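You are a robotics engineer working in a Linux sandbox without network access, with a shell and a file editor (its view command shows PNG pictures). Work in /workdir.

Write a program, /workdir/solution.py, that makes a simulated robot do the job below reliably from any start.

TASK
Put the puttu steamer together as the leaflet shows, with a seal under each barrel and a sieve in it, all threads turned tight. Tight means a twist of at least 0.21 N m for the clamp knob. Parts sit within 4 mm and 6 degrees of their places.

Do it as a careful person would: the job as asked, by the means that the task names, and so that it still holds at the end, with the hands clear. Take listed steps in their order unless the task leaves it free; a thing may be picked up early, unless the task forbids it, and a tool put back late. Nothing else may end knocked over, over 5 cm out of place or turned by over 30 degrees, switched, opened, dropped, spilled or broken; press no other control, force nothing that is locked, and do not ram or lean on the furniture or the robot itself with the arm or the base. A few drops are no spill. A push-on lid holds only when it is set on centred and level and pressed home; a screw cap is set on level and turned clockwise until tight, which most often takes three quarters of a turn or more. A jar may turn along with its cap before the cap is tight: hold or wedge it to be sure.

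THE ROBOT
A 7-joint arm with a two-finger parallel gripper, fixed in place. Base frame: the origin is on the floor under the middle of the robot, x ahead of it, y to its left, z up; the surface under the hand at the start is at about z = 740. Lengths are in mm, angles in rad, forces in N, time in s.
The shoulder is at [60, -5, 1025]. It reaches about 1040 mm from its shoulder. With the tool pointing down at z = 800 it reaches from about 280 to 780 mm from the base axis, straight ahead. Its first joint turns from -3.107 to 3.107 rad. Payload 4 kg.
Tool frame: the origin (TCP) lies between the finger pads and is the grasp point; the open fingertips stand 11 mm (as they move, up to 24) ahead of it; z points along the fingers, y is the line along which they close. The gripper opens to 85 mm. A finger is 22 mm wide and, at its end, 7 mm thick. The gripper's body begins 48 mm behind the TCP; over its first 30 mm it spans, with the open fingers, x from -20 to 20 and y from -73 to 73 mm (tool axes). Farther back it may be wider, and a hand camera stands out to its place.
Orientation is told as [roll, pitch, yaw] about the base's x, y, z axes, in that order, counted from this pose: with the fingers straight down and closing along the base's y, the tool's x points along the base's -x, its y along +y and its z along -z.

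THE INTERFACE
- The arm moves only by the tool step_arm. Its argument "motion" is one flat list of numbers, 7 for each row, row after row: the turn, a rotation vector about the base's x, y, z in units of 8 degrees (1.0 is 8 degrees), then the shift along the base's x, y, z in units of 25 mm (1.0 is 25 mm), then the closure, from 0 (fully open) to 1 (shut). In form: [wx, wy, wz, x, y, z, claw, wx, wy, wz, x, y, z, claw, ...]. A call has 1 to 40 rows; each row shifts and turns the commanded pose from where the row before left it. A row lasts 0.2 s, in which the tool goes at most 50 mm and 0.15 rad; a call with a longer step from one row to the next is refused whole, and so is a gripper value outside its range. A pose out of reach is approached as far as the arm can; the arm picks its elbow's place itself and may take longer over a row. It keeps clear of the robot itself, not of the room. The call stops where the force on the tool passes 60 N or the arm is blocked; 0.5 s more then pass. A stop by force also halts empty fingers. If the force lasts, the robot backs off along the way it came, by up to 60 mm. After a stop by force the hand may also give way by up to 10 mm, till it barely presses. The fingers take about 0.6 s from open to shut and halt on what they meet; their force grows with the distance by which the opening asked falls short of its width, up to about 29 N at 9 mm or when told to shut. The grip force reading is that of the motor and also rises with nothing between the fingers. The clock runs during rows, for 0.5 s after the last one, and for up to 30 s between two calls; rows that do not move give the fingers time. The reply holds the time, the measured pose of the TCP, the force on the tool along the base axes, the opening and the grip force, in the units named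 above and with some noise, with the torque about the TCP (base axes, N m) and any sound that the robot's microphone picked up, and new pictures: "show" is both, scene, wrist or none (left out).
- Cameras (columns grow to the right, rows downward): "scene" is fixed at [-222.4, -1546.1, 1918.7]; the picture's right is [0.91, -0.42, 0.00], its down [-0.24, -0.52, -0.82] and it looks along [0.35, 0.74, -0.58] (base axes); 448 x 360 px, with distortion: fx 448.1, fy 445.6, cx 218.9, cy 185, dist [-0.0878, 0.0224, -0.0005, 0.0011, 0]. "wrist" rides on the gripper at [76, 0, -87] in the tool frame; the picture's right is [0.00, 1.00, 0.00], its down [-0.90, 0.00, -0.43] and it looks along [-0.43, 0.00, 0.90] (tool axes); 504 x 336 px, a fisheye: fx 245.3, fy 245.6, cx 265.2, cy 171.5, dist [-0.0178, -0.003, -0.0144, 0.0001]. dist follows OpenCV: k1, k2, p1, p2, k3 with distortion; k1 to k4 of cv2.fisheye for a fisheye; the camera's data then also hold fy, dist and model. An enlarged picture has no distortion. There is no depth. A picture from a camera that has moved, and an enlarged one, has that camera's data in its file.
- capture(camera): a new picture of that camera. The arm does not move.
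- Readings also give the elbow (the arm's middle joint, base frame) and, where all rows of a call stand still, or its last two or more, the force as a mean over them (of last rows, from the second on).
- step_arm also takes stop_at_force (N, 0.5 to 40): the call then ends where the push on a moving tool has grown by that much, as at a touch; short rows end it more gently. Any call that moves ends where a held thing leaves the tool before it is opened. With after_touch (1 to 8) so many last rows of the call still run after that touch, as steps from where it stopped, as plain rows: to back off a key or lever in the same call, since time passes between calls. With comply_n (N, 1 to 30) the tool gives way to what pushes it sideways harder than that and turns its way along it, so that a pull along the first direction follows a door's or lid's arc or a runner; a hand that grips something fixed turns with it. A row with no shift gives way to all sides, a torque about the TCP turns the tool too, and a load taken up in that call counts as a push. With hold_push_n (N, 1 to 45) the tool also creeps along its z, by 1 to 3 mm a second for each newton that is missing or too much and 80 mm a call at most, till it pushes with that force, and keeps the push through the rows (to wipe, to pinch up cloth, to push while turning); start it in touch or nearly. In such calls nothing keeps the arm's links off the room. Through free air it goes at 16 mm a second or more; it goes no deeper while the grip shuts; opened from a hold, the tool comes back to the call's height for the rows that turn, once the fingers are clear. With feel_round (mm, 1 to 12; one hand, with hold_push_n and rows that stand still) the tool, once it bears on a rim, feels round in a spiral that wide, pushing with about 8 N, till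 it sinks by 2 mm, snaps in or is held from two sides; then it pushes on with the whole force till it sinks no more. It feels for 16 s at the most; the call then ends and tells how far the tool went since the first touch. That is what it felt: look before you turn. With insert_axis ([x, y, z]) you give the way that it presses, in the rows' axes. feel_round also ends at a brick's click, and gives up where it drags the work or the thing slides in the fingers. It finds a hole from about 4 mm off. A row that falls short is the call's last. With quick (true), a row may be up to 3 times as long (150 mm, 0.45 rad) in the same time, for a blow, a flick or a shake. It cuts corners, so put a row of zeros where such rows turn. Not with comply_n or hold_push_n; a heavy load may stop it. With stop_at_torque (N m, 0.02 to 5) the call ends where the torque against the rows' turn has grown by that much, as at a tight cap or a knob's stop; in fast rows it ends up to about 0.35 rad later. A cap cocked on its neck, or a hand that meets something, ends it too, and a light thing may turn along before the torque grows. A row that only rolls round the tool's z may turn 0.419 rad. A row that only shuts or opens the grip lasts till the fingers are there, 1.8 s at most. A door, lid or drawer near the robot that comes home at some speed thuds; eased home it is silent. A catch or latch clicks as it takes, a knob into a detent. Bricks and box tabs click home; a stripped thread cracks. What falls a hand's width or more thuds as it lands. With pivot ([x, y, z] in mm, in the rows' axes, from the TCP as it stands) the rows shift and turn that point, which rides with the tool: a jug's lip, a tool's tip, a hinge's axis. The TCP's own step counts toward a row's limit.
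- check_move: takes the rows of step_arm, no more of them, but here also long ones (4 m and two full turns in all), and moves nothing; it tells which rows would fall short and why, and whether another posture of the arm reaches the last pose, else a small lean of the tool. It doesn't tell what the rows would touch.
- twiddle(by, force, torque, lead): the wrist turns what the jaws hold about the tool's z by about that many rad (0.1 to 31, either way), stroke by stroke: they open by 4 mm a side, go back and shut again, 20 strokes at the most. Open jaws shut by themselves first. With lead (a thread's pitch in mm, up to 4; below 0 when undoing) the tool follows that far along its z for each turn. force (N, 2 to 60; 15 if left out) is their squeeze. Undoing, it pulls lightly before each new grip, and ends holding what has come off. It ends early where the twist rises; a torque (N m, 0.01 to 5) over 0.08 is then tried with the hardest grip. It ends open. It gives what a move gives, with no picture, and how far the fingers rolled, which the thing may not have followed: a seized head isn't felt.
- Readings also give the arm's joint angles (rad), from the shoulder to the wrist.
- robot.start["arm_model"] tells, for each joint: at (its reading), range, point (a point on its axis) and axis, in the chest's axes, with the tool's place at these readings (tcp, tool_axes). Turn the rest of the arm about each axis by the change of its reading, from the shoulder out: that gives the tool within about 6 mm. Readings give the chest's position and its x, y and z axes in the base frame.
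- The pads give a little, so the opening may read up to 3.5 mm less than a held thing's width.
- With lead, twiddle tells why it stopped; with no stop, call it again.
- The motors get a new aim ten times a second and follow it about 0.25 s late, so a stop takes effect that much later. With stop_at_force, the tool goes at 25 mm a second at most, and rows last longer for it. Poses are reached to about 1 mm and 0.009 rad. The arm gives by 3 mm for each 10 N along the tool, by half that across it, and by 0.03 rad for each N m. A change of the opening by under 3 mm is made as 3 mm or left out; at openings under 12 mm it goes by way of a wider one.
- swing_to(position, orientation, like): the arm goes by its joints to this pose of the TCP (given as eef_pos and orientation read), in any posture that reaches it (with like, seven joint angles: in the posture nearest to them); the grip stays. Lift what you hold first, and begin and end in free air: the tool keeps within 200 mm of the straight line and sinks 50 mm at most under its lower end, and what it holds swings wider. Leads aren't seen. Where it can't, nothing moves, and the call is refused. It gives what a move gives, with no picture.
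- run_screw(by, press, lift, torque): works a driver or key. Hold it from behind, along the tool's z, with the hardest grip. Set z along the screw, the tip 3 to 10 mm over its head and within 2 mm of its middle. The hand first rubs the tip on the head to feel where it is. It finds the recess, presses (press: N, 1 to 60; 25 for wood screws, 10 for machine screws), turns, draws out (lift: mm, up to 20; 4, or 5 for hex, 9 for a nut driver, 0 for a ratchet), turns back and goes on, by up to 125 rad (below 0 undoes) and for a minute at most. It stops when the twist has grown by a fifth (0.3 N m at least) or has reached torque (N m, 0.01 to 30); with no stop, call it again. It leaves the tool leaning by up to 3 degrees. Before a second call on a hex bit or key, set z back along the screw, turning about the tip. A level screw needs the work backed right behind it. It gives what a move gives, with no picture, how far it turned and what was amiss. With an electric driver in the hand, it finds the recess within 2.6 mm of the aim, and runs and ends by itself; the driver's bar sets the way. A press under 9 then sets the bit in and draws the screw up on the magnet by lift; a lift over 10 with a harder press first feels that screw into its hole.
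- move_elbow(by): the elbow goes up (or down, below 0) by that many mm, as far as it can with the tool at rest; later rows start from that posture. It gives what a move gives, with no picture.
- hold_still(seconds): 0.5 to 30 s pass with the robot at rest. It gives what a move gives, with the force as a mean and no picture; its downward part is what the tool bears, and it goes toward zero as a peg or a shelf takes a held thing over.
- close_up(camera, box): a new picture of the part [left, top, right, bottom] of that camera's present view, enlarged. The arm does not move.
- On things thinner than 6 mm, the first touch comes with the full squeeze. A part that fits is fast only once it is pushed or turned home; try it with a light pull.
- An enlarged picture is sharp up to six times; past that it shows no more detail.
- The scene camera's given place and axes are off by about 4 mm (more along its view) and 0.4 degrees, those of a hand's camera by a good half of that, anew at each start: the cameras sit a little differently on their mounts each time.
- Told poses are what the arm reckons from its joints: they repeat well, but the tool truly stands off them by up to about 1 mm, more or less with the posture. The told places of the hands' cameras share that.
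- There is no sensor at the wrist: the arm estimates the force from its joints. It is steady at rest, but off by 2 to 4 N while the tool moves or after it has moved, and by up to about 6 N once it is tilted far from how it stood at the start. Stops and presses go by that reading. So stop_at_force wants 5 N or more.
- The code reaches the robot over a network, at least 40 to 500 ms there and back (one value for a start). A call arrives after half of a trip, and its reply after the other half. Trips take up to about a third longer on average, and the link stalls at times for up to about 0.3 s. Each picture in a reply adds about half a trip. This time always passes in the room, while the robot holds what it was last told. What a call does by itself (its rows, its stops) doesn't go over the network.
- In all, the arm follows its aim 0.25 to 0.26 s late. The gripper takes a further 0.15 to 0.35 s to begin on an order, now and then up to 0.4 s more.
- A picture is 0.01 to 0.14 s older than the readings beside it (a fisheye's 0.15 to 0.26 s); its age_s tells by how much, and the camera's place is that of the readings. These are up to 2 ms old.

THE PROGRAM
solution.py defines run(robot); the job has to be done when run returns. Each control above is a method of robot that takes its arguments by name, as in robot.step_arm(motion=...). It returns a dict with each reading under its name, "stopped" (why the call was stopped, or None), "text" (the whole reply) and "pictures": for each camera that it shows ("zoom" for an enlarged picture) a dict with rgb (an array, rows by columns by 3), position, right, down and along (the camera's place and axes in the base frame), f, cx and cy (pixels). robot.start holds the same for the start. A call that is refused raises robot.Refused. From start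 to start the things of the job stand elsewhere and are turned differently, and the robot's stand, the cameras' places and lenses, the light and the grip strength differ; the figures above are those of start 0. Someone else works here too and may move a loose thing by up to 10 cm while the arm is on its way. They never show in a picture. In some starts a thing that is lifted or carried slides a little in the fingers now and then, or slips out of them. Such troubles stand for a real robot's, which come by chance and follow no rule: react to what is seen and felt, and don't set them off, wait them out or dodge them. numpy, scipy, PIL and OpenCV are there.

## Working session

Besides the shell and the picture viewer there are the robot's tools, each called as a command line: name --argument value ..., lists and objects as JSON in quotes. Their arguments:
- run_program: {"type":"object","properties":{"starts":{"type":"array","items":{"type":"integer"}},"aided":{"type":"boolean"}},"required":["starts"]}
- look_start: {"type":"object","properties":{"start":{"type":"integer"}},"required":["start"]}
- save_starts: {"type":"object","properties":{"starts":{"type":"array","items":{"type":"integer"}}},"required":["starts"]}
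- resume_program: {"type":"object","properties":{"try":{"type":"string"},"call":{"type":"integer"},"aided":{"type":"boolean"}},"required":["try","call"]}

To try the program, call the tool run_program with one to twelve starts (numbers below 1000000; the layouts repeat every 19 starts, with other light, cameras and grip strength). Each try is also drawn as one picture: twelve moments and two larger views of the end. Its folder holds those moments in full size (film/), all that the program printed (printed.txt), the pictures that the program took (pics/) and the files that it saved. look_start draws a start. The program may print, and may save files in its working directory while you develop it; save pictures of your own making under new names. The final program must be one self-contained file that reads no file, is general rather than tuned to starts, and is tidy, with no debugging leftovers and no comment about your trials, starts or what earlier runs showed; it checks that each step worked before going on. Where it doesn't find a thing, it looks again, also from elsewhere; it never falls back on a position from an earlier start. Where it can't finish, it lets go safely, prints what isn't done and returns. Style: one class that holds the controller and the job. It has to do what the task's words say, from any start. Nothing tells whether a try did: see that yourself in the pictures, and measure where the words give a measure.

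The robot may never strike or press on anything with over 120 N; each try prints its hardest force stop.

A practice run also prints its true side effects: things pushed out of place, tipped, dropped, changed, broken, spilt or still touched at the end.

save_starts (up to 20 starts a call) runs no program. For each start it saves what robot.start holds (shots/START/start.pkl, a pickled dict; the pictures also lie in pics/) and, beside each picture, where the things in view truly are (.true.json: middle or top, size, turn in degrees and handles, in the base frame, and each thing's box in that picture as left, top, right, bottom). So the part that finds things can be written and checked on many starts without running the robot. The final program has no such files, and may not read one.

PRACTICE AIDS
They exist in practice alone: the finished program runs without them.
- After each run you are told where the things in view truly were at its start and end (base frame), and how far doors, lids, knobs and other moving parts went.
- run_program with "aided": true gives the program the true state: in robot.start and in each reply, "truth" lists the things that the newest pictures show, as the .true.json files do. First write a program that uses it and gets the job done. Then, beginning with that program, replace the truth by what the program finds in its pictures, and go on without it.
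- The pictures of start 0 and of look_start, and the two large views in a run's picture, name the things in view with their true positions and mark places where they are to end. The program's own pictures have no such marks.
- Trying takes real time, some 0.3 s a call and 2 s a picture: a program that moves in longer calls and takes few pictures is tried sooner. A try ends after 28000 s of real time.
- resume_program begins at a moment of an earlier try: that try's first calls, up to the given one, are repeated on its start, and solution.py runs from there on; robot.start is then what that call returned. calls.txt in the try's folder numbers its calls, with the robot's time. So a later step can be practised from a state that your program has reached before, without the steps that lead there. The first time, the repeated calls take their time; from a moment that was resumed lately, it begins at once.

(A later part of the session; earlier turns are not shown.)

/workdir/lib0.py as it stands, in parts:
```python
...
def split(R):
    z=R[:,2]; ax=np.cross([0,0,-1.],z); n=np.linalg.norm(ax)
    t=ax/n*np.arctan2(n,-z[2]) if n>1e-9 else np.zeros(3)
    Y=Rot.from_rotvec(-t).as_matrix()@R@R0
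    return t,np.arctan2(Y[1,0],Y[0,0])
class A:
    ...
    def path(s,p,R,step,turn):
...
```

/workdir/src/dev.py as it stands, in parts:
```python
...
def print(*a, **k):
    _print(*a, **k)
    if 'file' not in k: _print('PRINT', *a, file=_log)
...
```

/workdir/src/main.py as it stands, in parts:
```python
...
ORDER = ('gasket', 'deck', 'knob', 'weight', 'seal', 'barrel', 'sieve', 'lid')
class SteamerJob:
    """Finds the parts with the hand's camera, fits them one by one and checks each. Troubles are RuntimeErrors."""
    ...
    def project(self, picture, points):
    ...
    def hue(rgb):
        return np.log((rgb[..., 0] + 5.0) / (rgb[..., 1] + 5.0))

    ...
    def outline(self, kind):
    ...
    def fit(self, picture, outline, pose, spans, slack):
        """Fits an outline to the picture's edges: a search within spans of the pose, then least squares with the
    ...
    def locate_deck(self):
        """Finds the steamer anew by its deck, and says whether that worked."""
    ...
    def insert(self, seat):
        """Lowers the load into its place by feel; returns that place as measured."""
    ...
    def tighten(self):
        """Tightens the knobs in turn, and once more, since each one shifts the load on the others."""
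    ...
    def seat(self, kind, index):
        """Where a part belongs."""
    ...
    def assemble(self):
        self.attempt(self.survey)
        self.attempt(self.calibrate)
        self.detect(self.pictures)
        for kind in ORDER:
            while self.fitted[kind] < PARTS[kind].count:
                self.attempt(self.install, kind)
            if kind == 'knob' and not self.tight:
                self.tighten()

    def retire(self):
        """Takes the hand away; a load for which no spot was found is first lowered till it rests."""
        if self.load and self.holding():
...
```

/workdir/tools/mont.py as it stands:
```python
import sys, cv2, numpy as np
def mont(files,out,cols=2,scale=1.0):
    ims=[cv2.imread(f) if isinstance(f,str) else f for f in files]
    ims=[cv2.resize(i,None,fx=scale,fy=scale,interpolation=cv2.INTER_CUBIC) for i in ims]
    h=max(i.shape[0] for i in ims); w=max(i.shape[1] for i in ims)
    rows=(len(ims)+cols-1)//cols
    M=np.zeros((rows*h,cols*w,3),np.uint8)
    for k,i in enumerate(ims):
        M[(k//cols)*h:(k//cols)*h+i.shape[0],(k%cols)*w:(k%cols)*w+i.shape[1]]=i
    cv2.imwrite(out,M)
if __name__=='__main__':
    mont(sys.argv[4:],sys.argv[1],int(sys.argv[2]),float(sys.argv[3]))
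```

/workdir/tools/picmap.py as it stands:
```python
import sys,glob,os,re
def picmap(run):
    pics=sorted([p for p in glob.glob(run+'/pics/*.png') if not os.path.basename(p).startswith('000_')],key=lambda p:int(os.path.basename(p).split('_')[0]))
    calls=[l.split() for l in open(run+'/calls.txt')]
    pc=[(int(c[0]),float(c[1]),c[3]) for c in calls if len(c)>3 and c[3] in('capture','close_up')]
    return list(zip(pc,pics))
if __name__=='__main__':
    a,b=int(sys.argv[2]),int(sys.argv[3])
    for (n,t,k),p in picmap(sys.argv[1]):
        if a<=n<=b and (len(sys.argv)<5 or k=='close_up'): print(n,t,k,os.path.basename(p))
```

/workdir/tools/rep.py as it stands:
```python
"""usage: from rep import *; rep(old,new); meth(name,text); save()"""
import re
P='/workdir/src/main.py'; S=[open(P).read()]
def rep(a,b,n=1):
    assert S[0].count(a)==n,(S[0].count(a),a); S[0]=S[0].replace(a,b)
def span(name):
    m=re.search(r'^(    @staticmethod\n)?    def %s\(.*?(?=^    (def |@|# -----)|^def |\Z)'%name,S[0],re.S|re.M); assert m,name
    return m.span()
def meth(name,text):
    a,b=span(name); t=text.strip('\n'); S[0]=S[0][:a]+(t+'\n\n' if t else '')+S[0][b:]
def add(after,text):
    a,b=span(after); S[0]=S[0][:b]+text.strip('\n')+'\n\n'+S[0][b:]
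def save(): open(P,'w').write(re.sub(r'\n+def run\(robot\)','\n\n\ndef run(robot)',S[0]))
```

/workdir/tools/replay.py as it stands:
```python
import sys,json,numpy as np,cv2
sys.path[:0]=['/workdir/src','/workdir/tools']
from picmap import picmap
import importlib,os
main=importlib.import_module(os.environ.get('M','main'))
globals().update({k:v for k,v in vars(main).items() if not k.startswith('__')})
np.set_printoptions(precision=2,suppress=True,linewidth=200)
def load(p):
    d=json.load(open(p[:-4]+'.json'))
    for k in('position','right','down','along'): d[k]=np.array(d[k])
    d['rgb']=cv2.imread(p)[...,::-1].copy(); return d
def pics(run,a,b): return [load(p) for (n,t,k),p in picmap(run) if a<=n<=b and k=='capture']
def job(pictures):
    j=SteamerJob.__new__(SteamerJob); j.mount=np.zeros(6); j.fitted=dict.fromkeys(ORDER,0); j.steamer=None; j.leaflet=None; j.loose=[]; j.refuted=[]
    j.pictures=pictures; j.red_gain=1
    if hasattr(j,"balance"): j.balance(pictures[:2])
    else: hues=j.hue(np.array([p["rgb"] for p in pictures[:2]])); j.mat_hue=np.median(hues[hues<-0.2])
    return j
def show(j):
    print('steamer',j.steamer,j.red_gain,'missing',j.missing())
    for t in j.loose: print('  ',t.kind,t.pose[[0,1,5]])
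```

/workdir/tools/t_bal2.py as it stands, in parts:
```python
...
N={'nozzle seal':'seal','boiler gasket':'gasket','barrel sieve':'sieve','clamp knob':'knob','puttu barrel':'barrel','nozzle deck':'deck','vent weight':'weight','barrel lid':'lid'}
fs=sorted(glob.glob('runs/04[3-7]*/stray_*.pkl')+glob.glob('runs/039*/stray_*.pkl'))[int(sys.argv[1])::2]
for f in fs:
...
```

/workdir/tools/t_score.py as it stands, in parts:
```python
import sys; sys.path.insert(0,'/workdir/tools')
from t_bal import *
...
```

```bash
cd /workdir; sed -i 's/^N={/class Refused(Exception): pass\nN={/' tools/t_bal2.py; sed -i "s/+glob.glob('runs\/039\*\/stray_\*.pkl')//" tools/t_bal2.py
(timeout 550 python3 tools/t_bal2.py 0 > /tmp/b0.txt 2>&1 &) ; timeout 550 python3 tools/t_bal2.py 1 > /tmp/b1.txt 2>&1; sleep 15; cat /tmp/b0.txt /tmp/b1.txt | sort | sed 's/stray_//; s/start//; s/  */ /g' | cut -c1-140
```

```text
043_102/644_barrel.pkl hue -0.30 need 0.5 | 0.87 err 1 tilt 0/0 | 0.79 err 1 tilt 0/0
043_102/707_barrel.pkl hue -0.30 need 0.5 | 0.99 err 2 tilt 0/0 | 0.95 err 2 tilt 0/0
043_102/863_lid.pkl hue -0.30 need 0.8 | 2.02 err 1 tilt 0/0 | 2.02 err 1 tilt 0/0
043_109/636_seal.pkl hue -0.40 need 0.62 | 0.70 err 3 tilt 21/33 | 0.70 err 3 tilt 21/33
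043_109/654_seal.pkl hue -0.40 need 0.62 | 0.70 err 1 tilt 35/33 | 0.70 err 1 tilt 34/33
043_109/704_seal.pkl hue -0.40 need 0.62 | 0.74 err 1 tilt 0/0 | 0.74 err 1 tilt 0/0
045_105/143_gasket.pkl hue -0.34 need 0.2 | 0.69 err 2 tilt 0/0 | 0.69 err 2 tilt 0/0
045_105/98_gasket.pkl hue -0.34 need 0.2 | 0.57 err 3 tilt 18/17 | 0.57 err 4 tilt 18/17
046_33/129_gasket.pkl hue -0.36 need 0.2 | 0.67 err 1 tilt 0/0 | 0.67 err 1 tilt 0/0
046_33/389_seal.pkl hue -0.36 need 0.62 | 0.74 err 2 tilt 0/0 | 0.74 err 2 tilt 0/0
046_33/479_seal.pkl hue -0.36 need 0.62 | 0.74 err 1 tilt 0/0 | 0.74 err 1 tilt 0/0
046_33/523_seal.pkl hue -0.36 need 0.62 | 0.74 err 1 tilt 0/0 | 0.74 err 1 tilt 0/0
046_33/622_barrel.pkl hue -0.36 need 0.5 | 0.90 err 0 tilt 90/90 | 0.85 err 0 tilt 90/90
046_33/689_barrel.pkl hue -0.36 need 0.5 | 1.03 err 1 tilt 0/0 | 1.00 err 1 tilt 0/0
046_33/755_barrel.pkl hue -0.36 need 0.5 | 0.86 err 1 tilt 90/90 | 0.81 err 1 tilt 90/90
046_33/804_barrel.pkl hue -0.36 need 0.5 | 1.05 err 1 tilt 0/0 | 1.02 err 1 tilt 0/0
046_33/80_gasket.pkl hue -0.36 need 0.2 | 0.57 err 4 tilt 13/16 | 0.57 err 4 tilt 13/16
046_34/131_gasket.pkl hue -0.37 need 0.2 | 0.68 err 3 tilt 0/0 | 0.68 err 3 tilt 0/0
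046_34/272_knob.pkl hue -0.37 need 0.55 | 1.06 err 298 tilt 0/0 | 1.06 err 298 tilt 0/0
046_34/439_seal.pkl hue -0.37 need 0.62 | 0.74 err 3 tilt 0/0 | 0.74 err 3 tilt 0/0
046_34/508_seal.pkl hue -0.37 need 0.62 | 0.74 err 2 tilt 0/0 | 0.74 err 2 tilt 0/0
046_34/602_barrel.pkl hue -0.37 need 0.5 | 0.94 err 3 tilt 90/90 | 0.92 err 3 tilt 90/90
046_34/682_barrel.pkl hue -0.37 need 0.5 | 0.90 err 1 tilt 0/0 | 0.89 err 1 tilt 0/0
046_34/807_sieve.pkl hue -0.37 need 1.0 | 1.96 err 3 tilt 99/99 | 1.94 err 3 tilt 99/99
046_34/854_sieve.pkl hue -0.37 need 1.0 | 1.69 err 2 tilt 0/0 | 1.68 err 2 tilt 0/0
046_34/90_gasket.pkl hue -0.37 need 0.2 | 0.43 err 3 tilt 13/10 | 0.43 err 3 tilt 14/10
046_35/147_gasket.pkl hue -0.36 need 0.2 | 0.68 err 2 tilt 0/0 | 0.68 err 2 tilt 0/0
046_35/177_gasket.pkl hue -0.36 need 0.2 | 0.68 err 1 tilt 0/0 | 0.68 err 1 tilt 0/0
046_35/236_deck.pkl hue -0.36 need 0.25 | 0.54 err 13 tilt 0/0 | 0.54 err 13 tilt 0/0
046_35/293_deck.pkl hue -0.36 need 0.25 | 0.59 err 12 tilt 0/0 | 0.59 err 12 tilt 0/0
046_35/583_seal.pkl hue -0.36 need 0.62 | 0.73 err 2 tilt 0/0 | 0.73 err 2 tilt 0/0
046_35/656_barrel.pkl hue -0.36 need 0.5 | 0.83 err 2 tilt 90/90 | 0.78 err 2 tilt 90/90
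046_35/734_barrel.pkl hue -0.36 need 0.5 | 0.91 err 1 tilt 90/90 | 0.87 err 1 tilt 90/90
046_35/742_barrel.pkl hue -0.36 need 0.5 | 0.93 err 2 tilt 90/90 | 0.89 err 2 tilt 90/90
046_35/803_barrel.pkl hue -0.36 need 0.5 | 0.82 err 2 tilt 0/0 | 0.79 err 2 tilt 0/0
046_35/823_barrel.pkl hue -0.36 need 0.5 | 0.87 err 2 tilt 90/90 | 0.83 err 2 tilt 90/90
046_35/901_barrel.pkl hue -0.36 need 0.5 | 0.90 err 2 tilt 90/90 | 0.88 err 2 tilt 90/90
046_35/948_barrel.pkl hue -0.36 need 0.5 | 0.89 err 2 tilt 0/0 | 0.87 err 2 tilt 0/0
046_35/98_gasket.pkl hue -0.36 need 0.2 | 0.67 err 1 tilt 0/0 | 0.67 err 1 tilt 0/0
046_36/143_deck.pkl hue -0.38 need 0.25 | 0.69 err 14 tilt 0/0 | 0.69 err 14 tilt 0/0
046_36/198_deck.pkl hue -0.38 need 0.25 | 0.63 err 15 tilt 0/0 | 0.63 err 15 tilt 0/0
046_36/424_weight.pkl hue -0.38 need 0.8 | 1.87 err 1 tilt 90/90 | 1.87 err 1 tilt 90/90
046_36/469_weight.pkl hue -0.38 need 0.8 | 1.80 err 1 tilt 0/0 | 1.80 err 1 tilt 0/0
046_36/543_seal.pkl hue -0.38 need 0.62 | 0.74 err 1 tilt 0/0 | 0.74 err 1 tilt 0/0
046_36/641_barrel.pkl hue -0.38 need 0.5 | 0.74 err 0 tilt 90/90 | 0.74 err 0 tilt 90/90
046_36/734_barrel.pkl hue -0.38 need 0.5 | 1.00 err 2 tilt 0/0 | 1.00 err 2 tilt 0/0
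046_36/91_deck.pkl hue -0.38 need 0.25 | 0.71 err 14 tilt 0/0 | 0.71 err 14 tilt 0/0
046_37/140_deck.pkl hue -0.31 need 0.25 | 0.55 err 14 tilt 0/0 | 0.59 err 14 tilt 0/0
046_37/411_seal.pkl hue -0.31 need 0.62 | 0.74 err 2 tilt 0/0 | 0.74 err 2 tilt 0/0
046_37/556_sieve.pkl hue -0.31 need 1.0 | 2.22 err 1 tilt 99/99 | 2.17 err 1 tilt 99/99
046_37/622_sieve.pkl hue -0.31 need 1.0 | 1.61 err 2 tilt 0/0 | 1.51 err 1 tilt 0/0
046_37/93_deck.pkl hue -0.31 need 0.25 | 0.59 err 15 tilt 1/0 | 0.61 err 15 tilt 0/0
046_38/1060_lid.pkl hue -0.35 need 0.8 | 0.55 err 201 tilt 54/0 | 0.54 err 201 tilt 54/0
046_38/1072_lid.pkl hue -0.35 need 0.8 | 0.69 err 203 tilt 73/0 | 0.71 err 201 tilt 75/0
046_38/1126_lid.pkl hue -0.35 need 0.8 | 0.57 err 201 tilt 57/0 | 0.56 err 201 tilt 56/0
046_38/1142_lid.pkl hue -0.35 need 0.8 | 0.74 err 201 tilt 72/0 | 0.74 err 201 tilt 73/0
046_38/1206_lid.pkl hue -0.35 need 0.8 | 0.57 err 201 tilt 56/0 | 0.55 err 201 tilt 56/0
046_38/1222_lid.pkl hue -0.35 need 0.8 | 0.67 err 205 tilt 76/0 | 0.68 err 202 tilt 73/0
046_38/1268_lid.pkl hue -0.35 need 0.8 | 0.57 err 202 tilt 55/0 | 0.56 err 202 tilt 55/0
046_38/1276_lid.pkl hue -0.35 need 0.8 | 0.72 err 202 tilt 76/0 | 0.71 err 201 tilt 75/0
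046_38/131_gasket.pkl hue -0.35 need 0.2 | 0.70 err 1 tilt 0/0 | 0.70 err 1 tilt 0/0
046_38/1329_lid.pkl hue -0.35 need 0.8 | 0.54 err 202 tilt 57/0 | 0.53 err 202 tilt 57/0
046_38/1337_lid.pkl hue -0.35 need 0.8 | 0.75 err 202 tilt 74/0 | 0.74 err 202 tilt 74/0
046_38/1400_lid.pkl hue -0.35 need 0.8 | 0.57 err 201 tilt 55/0 | 0.55 err 201 tilt 55/0
046_38/1412_lid.pkl hue -0.35 need 0.8 | 0.73 err 203 tilt 75/0 | 0.74 err 201 tilt 75/0
046_38/1465_lid.pkl hue -0.35 need 0.8 | 0.57 err 201 tilt 55/0 | 0.56 err 201 tilt 55/0
046_38/1473_lid.pkl hue -0.35 need 0.8 | 0.72 err 201 tilt 74/0 | 0.72 err 202 tilt 74/0
046_38/1539_lid.pkl hue -0.35 need 0.8 | 0.56 err 201 tilt 57/0 | 0.55 err 201 tilt 57/0
046_38/1547_lid.pkl hue -0.35 need 0.8 | 0.71 err 202 tilt 74/0 | 0.71 err 201 tilt 74/0
046_38/202_knob.pkl hue -0.35 need 0.55 | 1.07 err 298 tilt 0/0 | 1.06 err 298 tilt 0/0
046_38/430_weight.pkl hue -0.35 need 0.8 | 1.03 err 1 tilt 90/90 | 1.00 err 1 tilt 90/90
046_38/477_weight.pkl hue -0.35 need 0.8 | 1.00 err 1 tilt 90/90 | 0.98 err 1 tilt 90/90
046_38/532_weight.pkl hue -0.35 need 0.8 | 1.66 err 1 tilt 90/90 | 1.62 err 1 tilt 90/90
046_38/579_weight.pkl hue -0.35 need 0.8 | 1.76 err 1 tilt 0/0 | 1.74 err 1 tilt 0/0
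046_38/709_barrel.pkl hue -0.35 need 0.5 | 0.95 err 1 tilt 90/90 | 0.89 err 1 tilt 90/90
046_38/774_barrel.pkl hue -0.35 need 0.5 | 0.89 err 1 tilt 0/0 | 0.84 err 1 tilt 0/0
046_38/84_gasket.pkl hue -0.35 need 0.2 | 0.57 err 1 tilt 17/17 | 0.57 err 1 tilt 17/17
046_38/900_lid.pkl hue -0.35 need 0.8 | 1.26 err 1 tilt 180/180 | 1.26 err 1 tilt 180/180
046_38/999_lid.pkl hue -0.35 need 0.8 | 0.77 err 6 tilt 180/144 | 0.75 err 6 tilt 180/144
047_38/122_lid.pkl hue -0.35 need 0.8 | 1.06 err 2 tilt 144/144 | 1.03 err 2 tilt 144/144
047_38/171_lid.pkl hue -0.35 need 0.8 | 1.92 err 1 tilt 0/0 | 1.92 err 1 tilt 0/0
047_38/56_lid.pkl hue -0.35 need 0.8 | 1.10 err 3 tilt 144/144 | 1.08 err 3 tilt 144/144
```

```bash
cd /workdir; F=""; for s in 110 112 113 114 115 116 117 118 119; do F="$F $(python3 - <<E
import glob,os
ps=sorted(glob.glob('runs/048_start$s/pics/*_wrist.png'),key=lambda p:int(os.path.basename(p).split('_')[0])); print(ps[-1])
E
)"; done; echo $F; python3 - $F <<'E'
import sys,json,cv2,numpy as np
sys.path.insert(0,'/workdir/tools'); from replay import *
C={'110':(413,-441),'112':(503,-169),'113':(447,-174),'114':(452,-119),'115':(555,-126),'116':(307,-402),'117':(372,-409),'118':(548,-73),'119':(504,-123)}
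out=[]
for f in sys.argv[1:]:
    p=load(f); j=SteamerJob.__new__(SteamerJob); j.mount=np.zeros(6); s=f.split('/')[1][-3:]
    u,v=j.project(p,np.array([[*C[s],900.]]))[0]
    im=cv2.getRectSubPix(p['rgb'][...,::-1].copy(),(200,200),(float(u),float(v))); im=cv2.resize(im,(500,500),interpolation=cv2.INTER_CUBIC); cv2.putText(im,s,(5,25),0,1,(0,255,255),2); out.append(im)
cv2.imwrite('/tmp/m.png',np.vstack([np.hstack(out[i:i+3]) for i in (0,3,6)]))
E
```

```text
runs/048_start110/pics/913_wrist.png runs/048_start112/pics/835_wrist.png runs/048_start113/pics/834_wrist.png runs/048_start114/pics/1282_wrist.png runs/048_start115/pics/806_wrist.png runs/048_start116/pics/837_wrist.png runs/048_start117/pics/837_wrist.png runs/048_start118/pics/829_wrist.png runs/048_start119/pics/825_wrist.png
```

View /tmp/m.png

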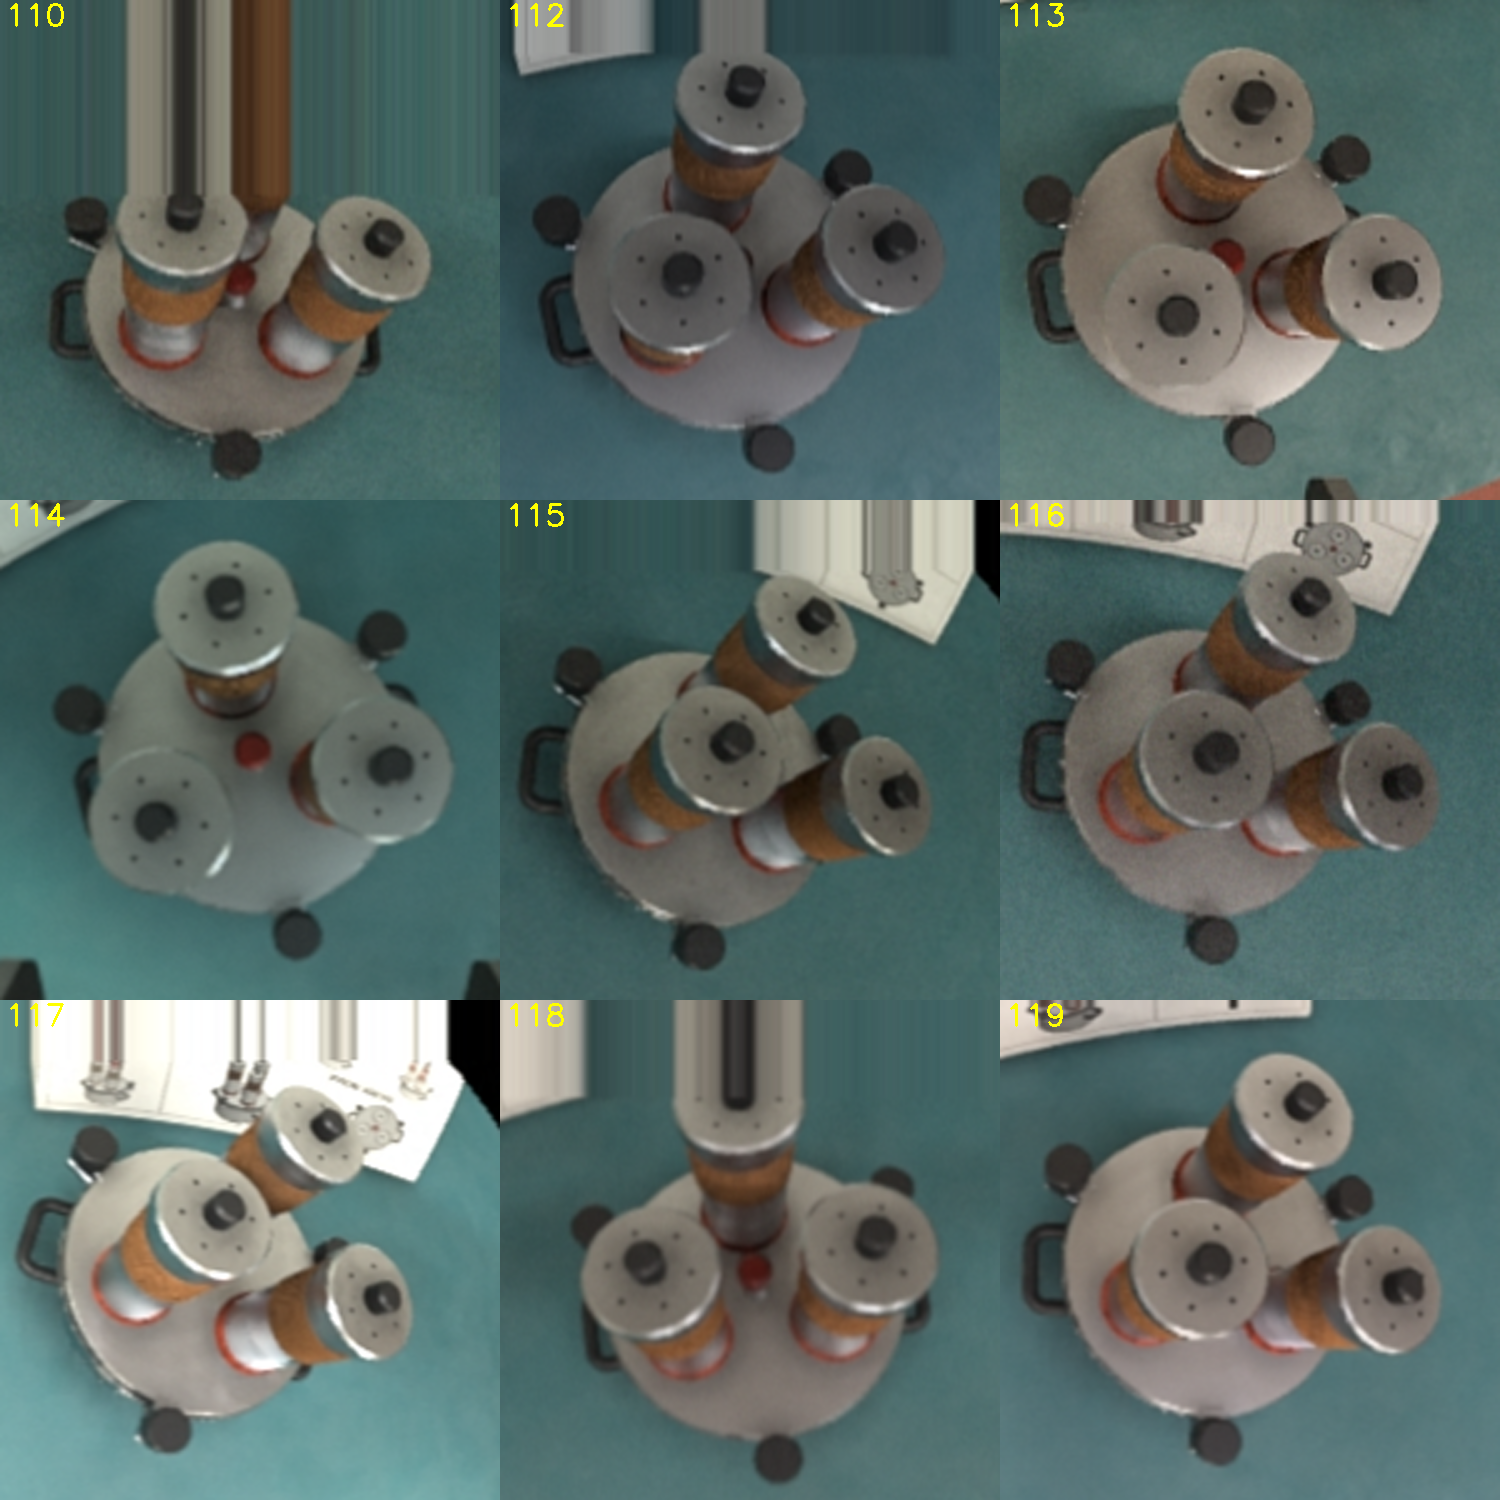

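```bash
cd /workdir; python3 tools/picmap.py runs/048_start110 60 330 | awk '{printf "%s/%s/%s ", $1,$2,$4}'; echo; echo; python3 tools/picmap.py runs/048_start114 560 1150 z | awk '{printf "%s/%s/%s ", $1,$2,$4}'
```

```text
61/130.8/081_zoom.png 63/133.0/083_zoom.png 66/139.7/087_zoom.png 72/153.2/094_wrist.png 79/168.4/102_zoom.png 82/174.6/106_zoom.png 88/186.3/113_zoom.png 89/186.7/114_zoom.png 131/299.8/163_zoom.png 137/308.1/170_zoom.png 141/313.4/174_wrist.png 143/316.7/176_wrist.png 149/325.8/183_wrist.png 151/330.1/185_wrist.png 153/334.4/187_wrist.png 155/338.9/190_wrist.png 161/347.8/196_wrist.png 163/352.9/198_wrist.png 165/356.4/200_wrist.png 167/359.7/203_wrist.png 169/362.6/205_wrist.png 171/365.9/207_wrist.png 173/369.2/209_wrist.png 179/384.3/216_wrist.png 181/390.0/218_wrist.png 183/397.1/221_wrist.png 185/401.5/223_wrist.png 191/413.4/229_wrist.png 193/418.3/232_wrist.png 199/431.1/238_wrist.png 201/434.8/240_wrist.png 207/447.6/247_zoom.png 209/450.9/249_zoom.png 212/456.3/252_zoom.png 218/469.3/259_zoom.png 219/469.7/260_zoom.png 261/590.4/306_zoom.png 264/596.4/309_zoom.png 270/611.1/315_zoom.png 271/611.5/316_zoom.png 313/729.2/361_zoom.png 315/732.6/363_zoom.png 318/740.3/367_zoom.png 

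563/970.5/616_zoom.png 569/983.0/623_zoom.png 570/983.3/624_zoom.png 580/1004.6/634_zoom.png 586/1017.9/640_zoom.png 587/1018.2/641_zoom.png 597/1038.8/652_zoom.png 737/1334.9/797_zoom.png 740/1340.8/800_zoom.png 746/1356.3/806_zoom.png 747/1356.6/807_zoom.png 755/1370.7/815_zoom.png 758/1377.4/818_zoom.png 764/1393.0/824_zoom.png 765/1393.3/825_zoom.png 773/1407.7/834_zoom.png 776/1414.6/837_zoom.png 782/1431.1/843_zoom.png 783/1431.4/844_zoom.png 791/1445.3/852_zoom.png 794/1452.8/855_zoom.png 845/1564.5/908_zoom.png 852/1583.3/915_zoom.png 853/1583.6/916_zoom.png 863/1602.8/926_zoom.png 866/1609.1/929_zoom.png 943/1775.4/1008_zoom.png 1015/1933.3/1082_zoom.png 1021/1950.3/1088_zoom.png 1022/1950.7/1089_zoom.png 1030/1966.7/1097_zoom.png 1136/2211.7/1205_zoom.png 1143/2228.2/1212_zoom.png 1144/2228.6/1213_zoom.png 
```

```bash
cd /workdir; P=runs/048_start110/pics; Q=runs/048_start114/pics; python3 tools/mont.py /tmp/m.png 4 0.8 $P/163_zoom.png $P/170_zoom.png $P/247_zoom.png $P/249_zoom.png $P/306_zoom.png $P/361_zoom.png $Q/855_zoom.png $Q/929_zoom.png $Q/1008_zoom.png $Q/1082_zoom.png $Q/1205_zoom.png $Q/1213_zoom.png; sed -n '845,852p;866,873p;940,950p;1030,1037p' runs/048_start114/calls.txt | tr '\n' ';'; sed -n '794,800p' runs/048_start114/calls.txt | tr '\n' ';'
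```

```text
845 1564.5 s close_up;846 1565.9 s step_arm;847 1567.8 s step_arm;848 1569.1 s step_arm;849 1570.5 s step_arm;850 1580.6 s step_arm;851 1583.1 s step_arm;852 1583.3 s close_up;866 1609.1 s close_up;867 1610.5 s step_arm;868 1612.4 s step_arm;869 1613.9 s step_arm;870 1615.4 s step_arm;871 1618.5 s step_arm;872 1619.6 s step_arm;873 1620.9 s step_arm;940 1768.5 s capture;941 1770.5 s step_arm;942 1775.2 s step_arm;943 1775.4 s close_up;944 1776.8 s step_arm;945 1778.7 s step_arm;946 1780.2 s step_arm;947 1781.8 s step_arm;948 1783.1 s step_arm;949 1784.5 s step_arm;950 1785.6 s step_arm;1030 1966.7 s close_up;1031 1967.9 s step_arm;1032 1974.3 s step_arm;1033 1975.4 s step_arm;1034 1978.7 s step_arm;1035 1979.9 s step_arm;1036 1981.4 s step_arm;1037 1983.1 s step_arm;794 1452.8 s close_up;795 1454.2 s step_arm;796 1456.3 s step_arm;797 1457.6 s step_arm;798 1459.1 s step_arm;799 1462.0 s step_arm;800 1463.3 s step_arm;
```

View /tmp/m.png

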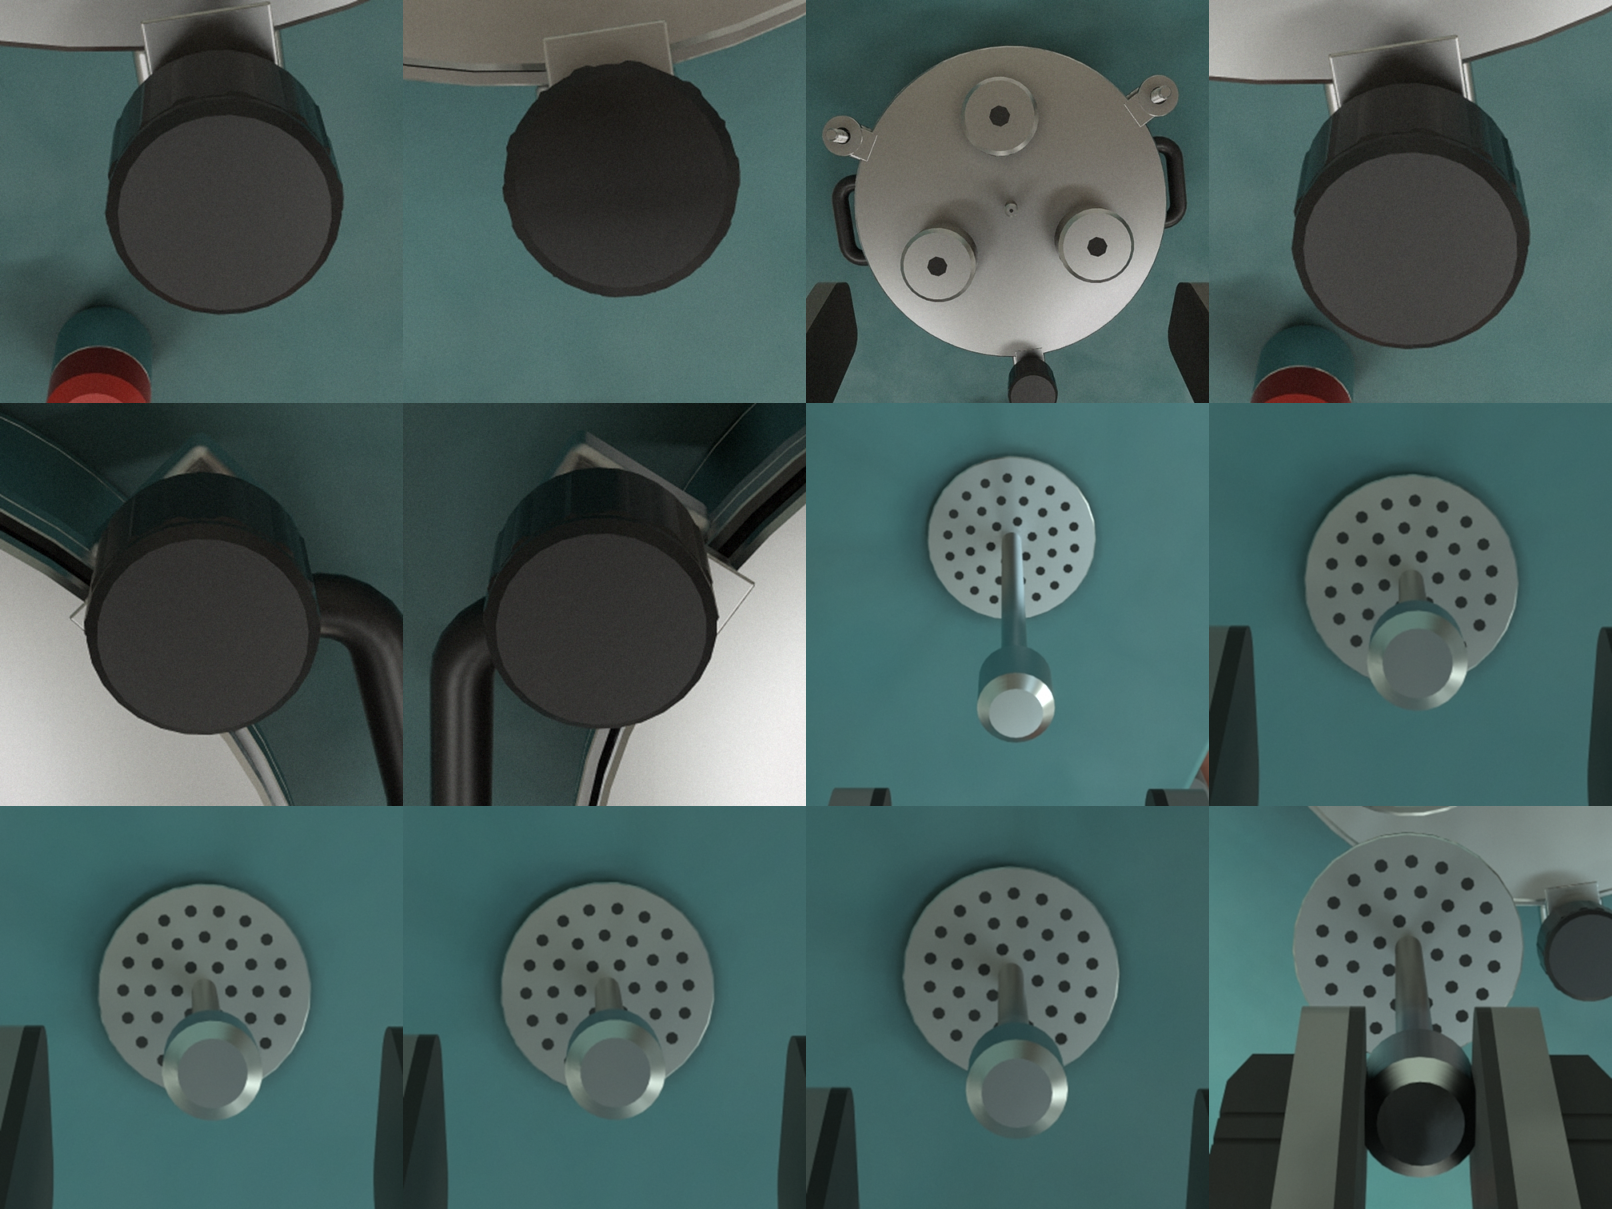

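```bash
cd /workdir; python3 - <<'E'
import sys; sys.path.insert(0,'/workdir/tools')
from replay import *
j=SteamerJob.__new__(SteamerJob); j.mount=np.zeros(6); j.fitted=dict.fromkeys(ORDER,0)
for f,c in (('163',(333,-359)),('170',(333,-359)),('249',(333,-359)),('306',(523,-411)),('361',(382,-550))):
    p=load(f'runs/048_start110/pics/{f}_zoom.png'); seat=np.array([*c,829.2,0,0,0])
    print(f,p['position'],p['along'],p['f'])
    for d in ([0,0],[2,0],[0,2],[-2,0],[0,-2]):
        s=seat.copy(); s[:2]+=d
        pose,share=j.fit(p,j.outline('knob'),s,[4,4,8,0,0,0],[3,3,8,0,0,0]); print('   ',pose[:3]-seat[:3],round(share,2))
E
grep -h "FIT.*sits_knob" runs/046_*/log.txt runs/043_*/log.txt runs/039_*/log.txt | cut -c1-150 | awk '{print}' | head -70 | sed 's/  */ /g' | cut -d' ' -f4-20
```

```text
163 [ 375.9 -414.1 1007.5] [-0.26  0.34 -0.9 ] 1686.9
    [-3.21 -2.38  2.76] 0.79
    [-3.2  -2.39  2.79] 0.79
    [-3.22 -2.37  2.75] 0.79
    [-3.22 -2.37  2.74] 0.79
    [-3.2  -2.4   2.82] 0.79
170 [ 340.4 -370.3 1022.2] [-0.06  0.08 -1.  ] 1690.0
    [-3.64 -1.37  2.26] 0.73
    [-2.45 -1.38 10.5 ] 0.47
    [-2.47 -1.37 10.5 ] 0.47
    [-2.47 -1.37 10.42] 0.46
    [-2.45 -1.39 10.52] 0.44
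249 [ 374.8 -420.5 1004.8] [-0.25  0.34 -0.91] 1686.9
    [-3.42 -2.17  2.37] 0.85
    [-3.4  -2.19  2.43] 0.84
    [-3.42 -2.17  2.38] 0.85
    [-3.43 -2.17  2.38] 0.85
    [-3.4  -2.2   2.45] 0.84
306 [ 421.6 -613.3 1006.7] [-0.22  0.37 -0.9 ] 1683.7
    [0. 0. 0.] 0.0
    [2. 0. 0.] 0.0
    [0. 2. 0.] 0.0
    [-2.  0.  0.] 0.0
    [ 0. -2.  0.] 0.0
361 [ 577.9 -456.9 1008.5] [-0.32  0.28 -0.9 ] 1686.9
    [0. 0. 0.] 0.0
    [2. 0. 0.] 0.0
    [0. 2. 0.] 0.0
    [-2.  0.  0.] 0.0
    [ 0. -2.  0.] 0.0
share 0.77 at [ 386.66 -120.18 829.69] d [ 0.33 -0.24 0.49] [0. 0. 0.] err [
share 0.81 at [ 558.5 -217.97 829.69] d [ 0.61 -0.12 0.49] [0. 0. 0.] err [0.5
share 0.82 at [557.58 -21.12 829.74] d [ 0.48 -0.27 0.54] [0. 0. 0.] 
share 0.79 at [ 330.27 -359.34 830.06] d [ 0.13 -0.4 0.86] [0. 0. 0.] err [
share 0.80 at [ 381.62 -550.16 830.33] d [ 0.17 -0.64 1.13] [0. 0. 0.] 
share 0.73 at [ 520.64 -410.16 829.64] d [-0.22 -0.29 0.44] [0. 0. 0.] 
share 0.74 at [ 334.79 -120.54 828.81] d [-0.68 -0.42 -0.39] [0. 0. 0.] 
share 0.83 at [ 503.4 -223.56 829.05] d [-0.56 -0.59 -0.15] [0. 0. 0.] err [-0.6 0.44
share 0.76 at [506.69 -28.52 829.34] d [-0.72 -1.57 0.14] [0. 0. 0.] 
share 0.77 at [ 385.92 -170.35 829.38] d [0.13 0.03 0.18] [0. 0. 0.] err [-0.08 -0.35
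share 0.76 at [ 557. -269.72 829.89] d [0.69 0.11 0.69] [0. 0. 0.] 
share 0.78 at [557.65 -71.98 829.82] d [0.49 0.22 0.62] [0. 0. 0.] 
share 0.73 at [ 335.72 -168.73 830.31] d [0.06 0.48 1.11] [0. 0. 0.] 
share 0.81 at [ 506.34 -267.57 830.09] d [0.5 0.16 0.89] [0. 0. 0.] err [0.34 0.43
share 0.80 at [506.56 -69.93 830.31] d [0.26 0.49 1.11] [0. 0. 0.] 
share 0.73 at [ 334.95 -118.82 829.22] d [-0.89 0.44 0.02] [0. 0. 0.] 
share 0.81 at [ 505.15 -218.09 829.39] d [-0.76 0.03 0.19] [0. 0. 0.] 
share 0.78 at [505.38 -20.14 829.59] d [-0.78 0.37 0.39] [0. 0. 0.] err [-0.62 0.86 0.59]
share 0.74 at [ 336.48 -169.34 828.84] d [ 0.06 0.38 -0.36] [0. 0. 0.] 
share 0.77 at [ 507.67 -268.31 829.14] d [ 0.32 0.2 -0.06] [0. 0. 0.] err [0.67
share 0.76 at [508.39 -70.85 829.26] d [0.56 0.13 0.06] [0. 0. 0.] 
share 0.79 at [ 386.05 -120.89 828.76] d [-0.28 -0.59 -0.44] [0. 0. 0.] err [ 0.05
share 0.85 at [ 557.14 -219.8 828.79] d [-0.26 -0.66 -0.41] [0. 0. 0.] 
share 0.83 at [557.2 -23.2 829.22] d [-0.08 -0.69 0.02] [0. 0. 0.] 
share 0.81 at [ 334.35 -120.7 829.75] d [-0.97 -1. 0.55] [0. 0. 0.] 
share 0.84 at [ 505.14 -218.96 829.93] d [-0.35 -0.46 0.73] [0. 0. 0.] 
share 0.83 at [504.43 -21.83 829.93] d [-0.54 -0.23 0.73] [0. 0. 0.] err [-0.57 -0.83 0.93]
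share 0.79 at [ 434.73 -121.91 829.1 ] d [-0.69 -0.84 -0.1 ] [0. 0. 0.] err
share 0.83 at [ 605.57 -219.89 829.16] d [-0.7 -0.57 -0.04] [0. 0. 0.] 
share 0.79 at [603.57 -23.23 829.52] d [-1.96 -0.53 0.32] [0. 0. 0.] 
share 0.82 at [ 222.29 -322.12 829.66] d [-0.32 0.15 0.46] [0. 0. 0.] 
share 0.83 at [ 273.22 -512.12 829.51] d [-0.46 0.12 0.31] [0. 0. 0.] 
share 0.79 at [ 412.68 -372.19 829.74] d [-0.28 0.31 0.54] [0. 0. 0.] err [-0.32 -0.19
share 0.73 at [ 293.69 -323.06 829.47] d [-0.42 -0.28 0.27] [0. 0. 0.] 
share 0.84 at [ 344.15 -514.03 829.27] d [-0.64 -0.42 0.07] [0. 0. 0.] 
share 0.81 at [ 483.82 -375.25 829.33] d [-0.48 -0.33 0.13] [0. 0. 0.] err [-0.18 -0.25
share 0.82 at [ 223.9 -321.42 828.99] d [ 0.12 0.31 -0.21] [0. 0. 0.] 
share 0.84 at [ 274.96 -512.23 828.84] d [ 0.3 0. -0.36] [0. 0. 0.] err [-0.04
share 0.75 at [ 415.32 -372.45 829.34] d [0.63 0.37 0.14] [0. 0. 0.] 
share 0.75 at [ 334.2 -170.18 829.22] d [-0.82 -0.09 0.02] [0. 0. 0.] 
share 0.79 at [ 504.65 -268.98 829.06] d [-0.86 -0.39 -0.14] [0. 0. 0.] err [-1.35 0.02
share 0.79 at [503.62 -71.83 828.87] d [-1.34 -0.15 -0.33] [0. 0. 0.] 
share 0.82 at [334.62 -18.59 829.33] d [-0.62 0.67 0.13] [0. 0. 0.] 
share 0.80 at [ 504.87 -117.25 829.63] d [-0.31 0.43 0.43] [0. 0. 0.] err [-1.13 0.75
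share 0.82 at [504.83 80.84 829.46] d [-0.73 0.77 0.26] [0. 0. 0.] 
share 0.80 at [ 336.09 -119.78 829.14] d [ 0.13 0.33 -0.06] [0. 0. 0.] 
share 0.84 at [ 508.25 -218.27 829.62] d [0.75 0.06 0.42] [0. 0. 0.] err [ 0.25
share 0.80 at [507.47 -21.04 829.6 ] d [ 0.49 -0.23 0.4 ] [0. 0. 0.] 
share 0.81 at [ 295.42 -320.65 829.56] d [0.35 0.71 0.36] [0. 0. 0.] 
share 0.77 at [ 346.23 -511.28 829.26] d [-0.14 0.2 0.06] [0. 0. 0.] err [1.23 0.72
share 0.75 at [ 486.57 -371.83 829.57] d [0.7 0.04 0.37] [0. 0. 0.] 
share 0.81 at [ 334.53 -120.18 829.6 ] d [-0.76 -0.5 0.4 ] [0. 0. 0.] 
share 0.79 at [ 504.94 -218.53 829.75] d [-0.67 -0.24 0.55] [0. 0. 0.] 
share 0.80 at [503.85 -21.07 829.56] d [-0.92 0.1 0.36] [0. 0. 0.] err [-1.15 -0.07 0.56]
```

```bash
cd /workdir; python3 - <<'E'
import sys
sys.path.insert(0,'/workdir/tools')
from rep import *
rep("""            if kind == 'knob' and not self.tight:
                self.tighten()
""","""            if kind == 'knob' and not self.tight:
                self.tighten()
        if not self.locate_deck():
            print('all parts are fitted, but the last look from above does not confirm the steamer')
""")
save()
E
cp src/main.py solution.py; awk 'length>120' solution.py | wc -l
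```

```text
0
```

save_starts --starts '[105,107,111,114,117]'

```text
shots/105: start.pkl, pics/000_scene.true.json, pics/000_wrist.true.json
shots/107: start.pkl, pics/000_scene.true.json, pics/000_wrist.true.json
shots/111: start.pkl, pics/000_scene.true.json, pics/000_wrist.true.json
shots/114: start.pkl, pics/000_scene.true.json, pics/000_wrist.true.json
shots/117: start.pkl, pics/000_scene.true.json, pics/000_wrist.true.json
```

```bash
cd /workdir; python3 - <<'E'
import sys,glob,pickle; sys.path.insert(0,'/workdir/tools')
from replay import *
def est(p):
    rgb=cv2.GaussianBlur(p['rgb'].astype(np.float32),(0,0),1.5); h=SteamerJob.hue(rgb)
    low=np.percentile(h,5); sel=h<low+0.15
    return round(float(np.median(h[sel])),2),round(float(np.median(rgb[...,1][sel])))
for s in (105,107,111,114,117):
    print(s,est(pickle.load(open(f'shots/{s}/start.pkl','rb'))['pictures']['wrist']),[est(load(f)) for f in glob.glob(f'runs/*_start{s}/pics/000_wrist.png')])
print([(f.split('/')[1],*est(load(f))) for f in sorted(glob.glob('runs/03[89]*/pics/000_wrist.png')+glob.glob('runs/046*/pics/000_wrist.png'))])
E
```

```text
105 (-0.34, 137) [(-0.34, 137)]
107 (-0.49, 87) [(-0.49, 87)]
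111 (-0.18, 111) [(-0.18, 111)]
114 (-0.48, 99) [(-0.48, 99)]
117 (-0.38, 151) [(-0.38, 151)]
[('038_start19', -0.35, 100), ('038_start20', -0.38, 89), ('038_start21', -0.36, 99), ('038_start22', -0.34, 79), ('038_start23', -0.38, 96), ('038_start24', -0.42, 96), ('038_start25', -0.4, 87), ('038_start26', -0.34, 78), ('038_start27', -0.37, 82), ('038_start28', -0.37, 78), ('038_start29', -0.44, 99), ('038_start30', -0.33, 94), ('039_start19', -0.35, 100), ('039_start20', -0.38, 89), ('039_start21', -0.36, 99), ('039_start22', -0.34, 79), ('039_start25', -0.4, 87), ('039_start26', -0.34, 78), ('039_start27', -0.37, 82), ('039_start28', -0.37, 78), ('039_start31', -0.36, 72), ('039_start32', -0.36, 79), ('046_start33', -0.36, 103), ('046_start34', -0.38, 108), ('046_start35', -0.37, 83), ('046_start36', -0.39, 94), ('046_start37', -0.31, 98), ('046_start38', -0.37, 93)]
```

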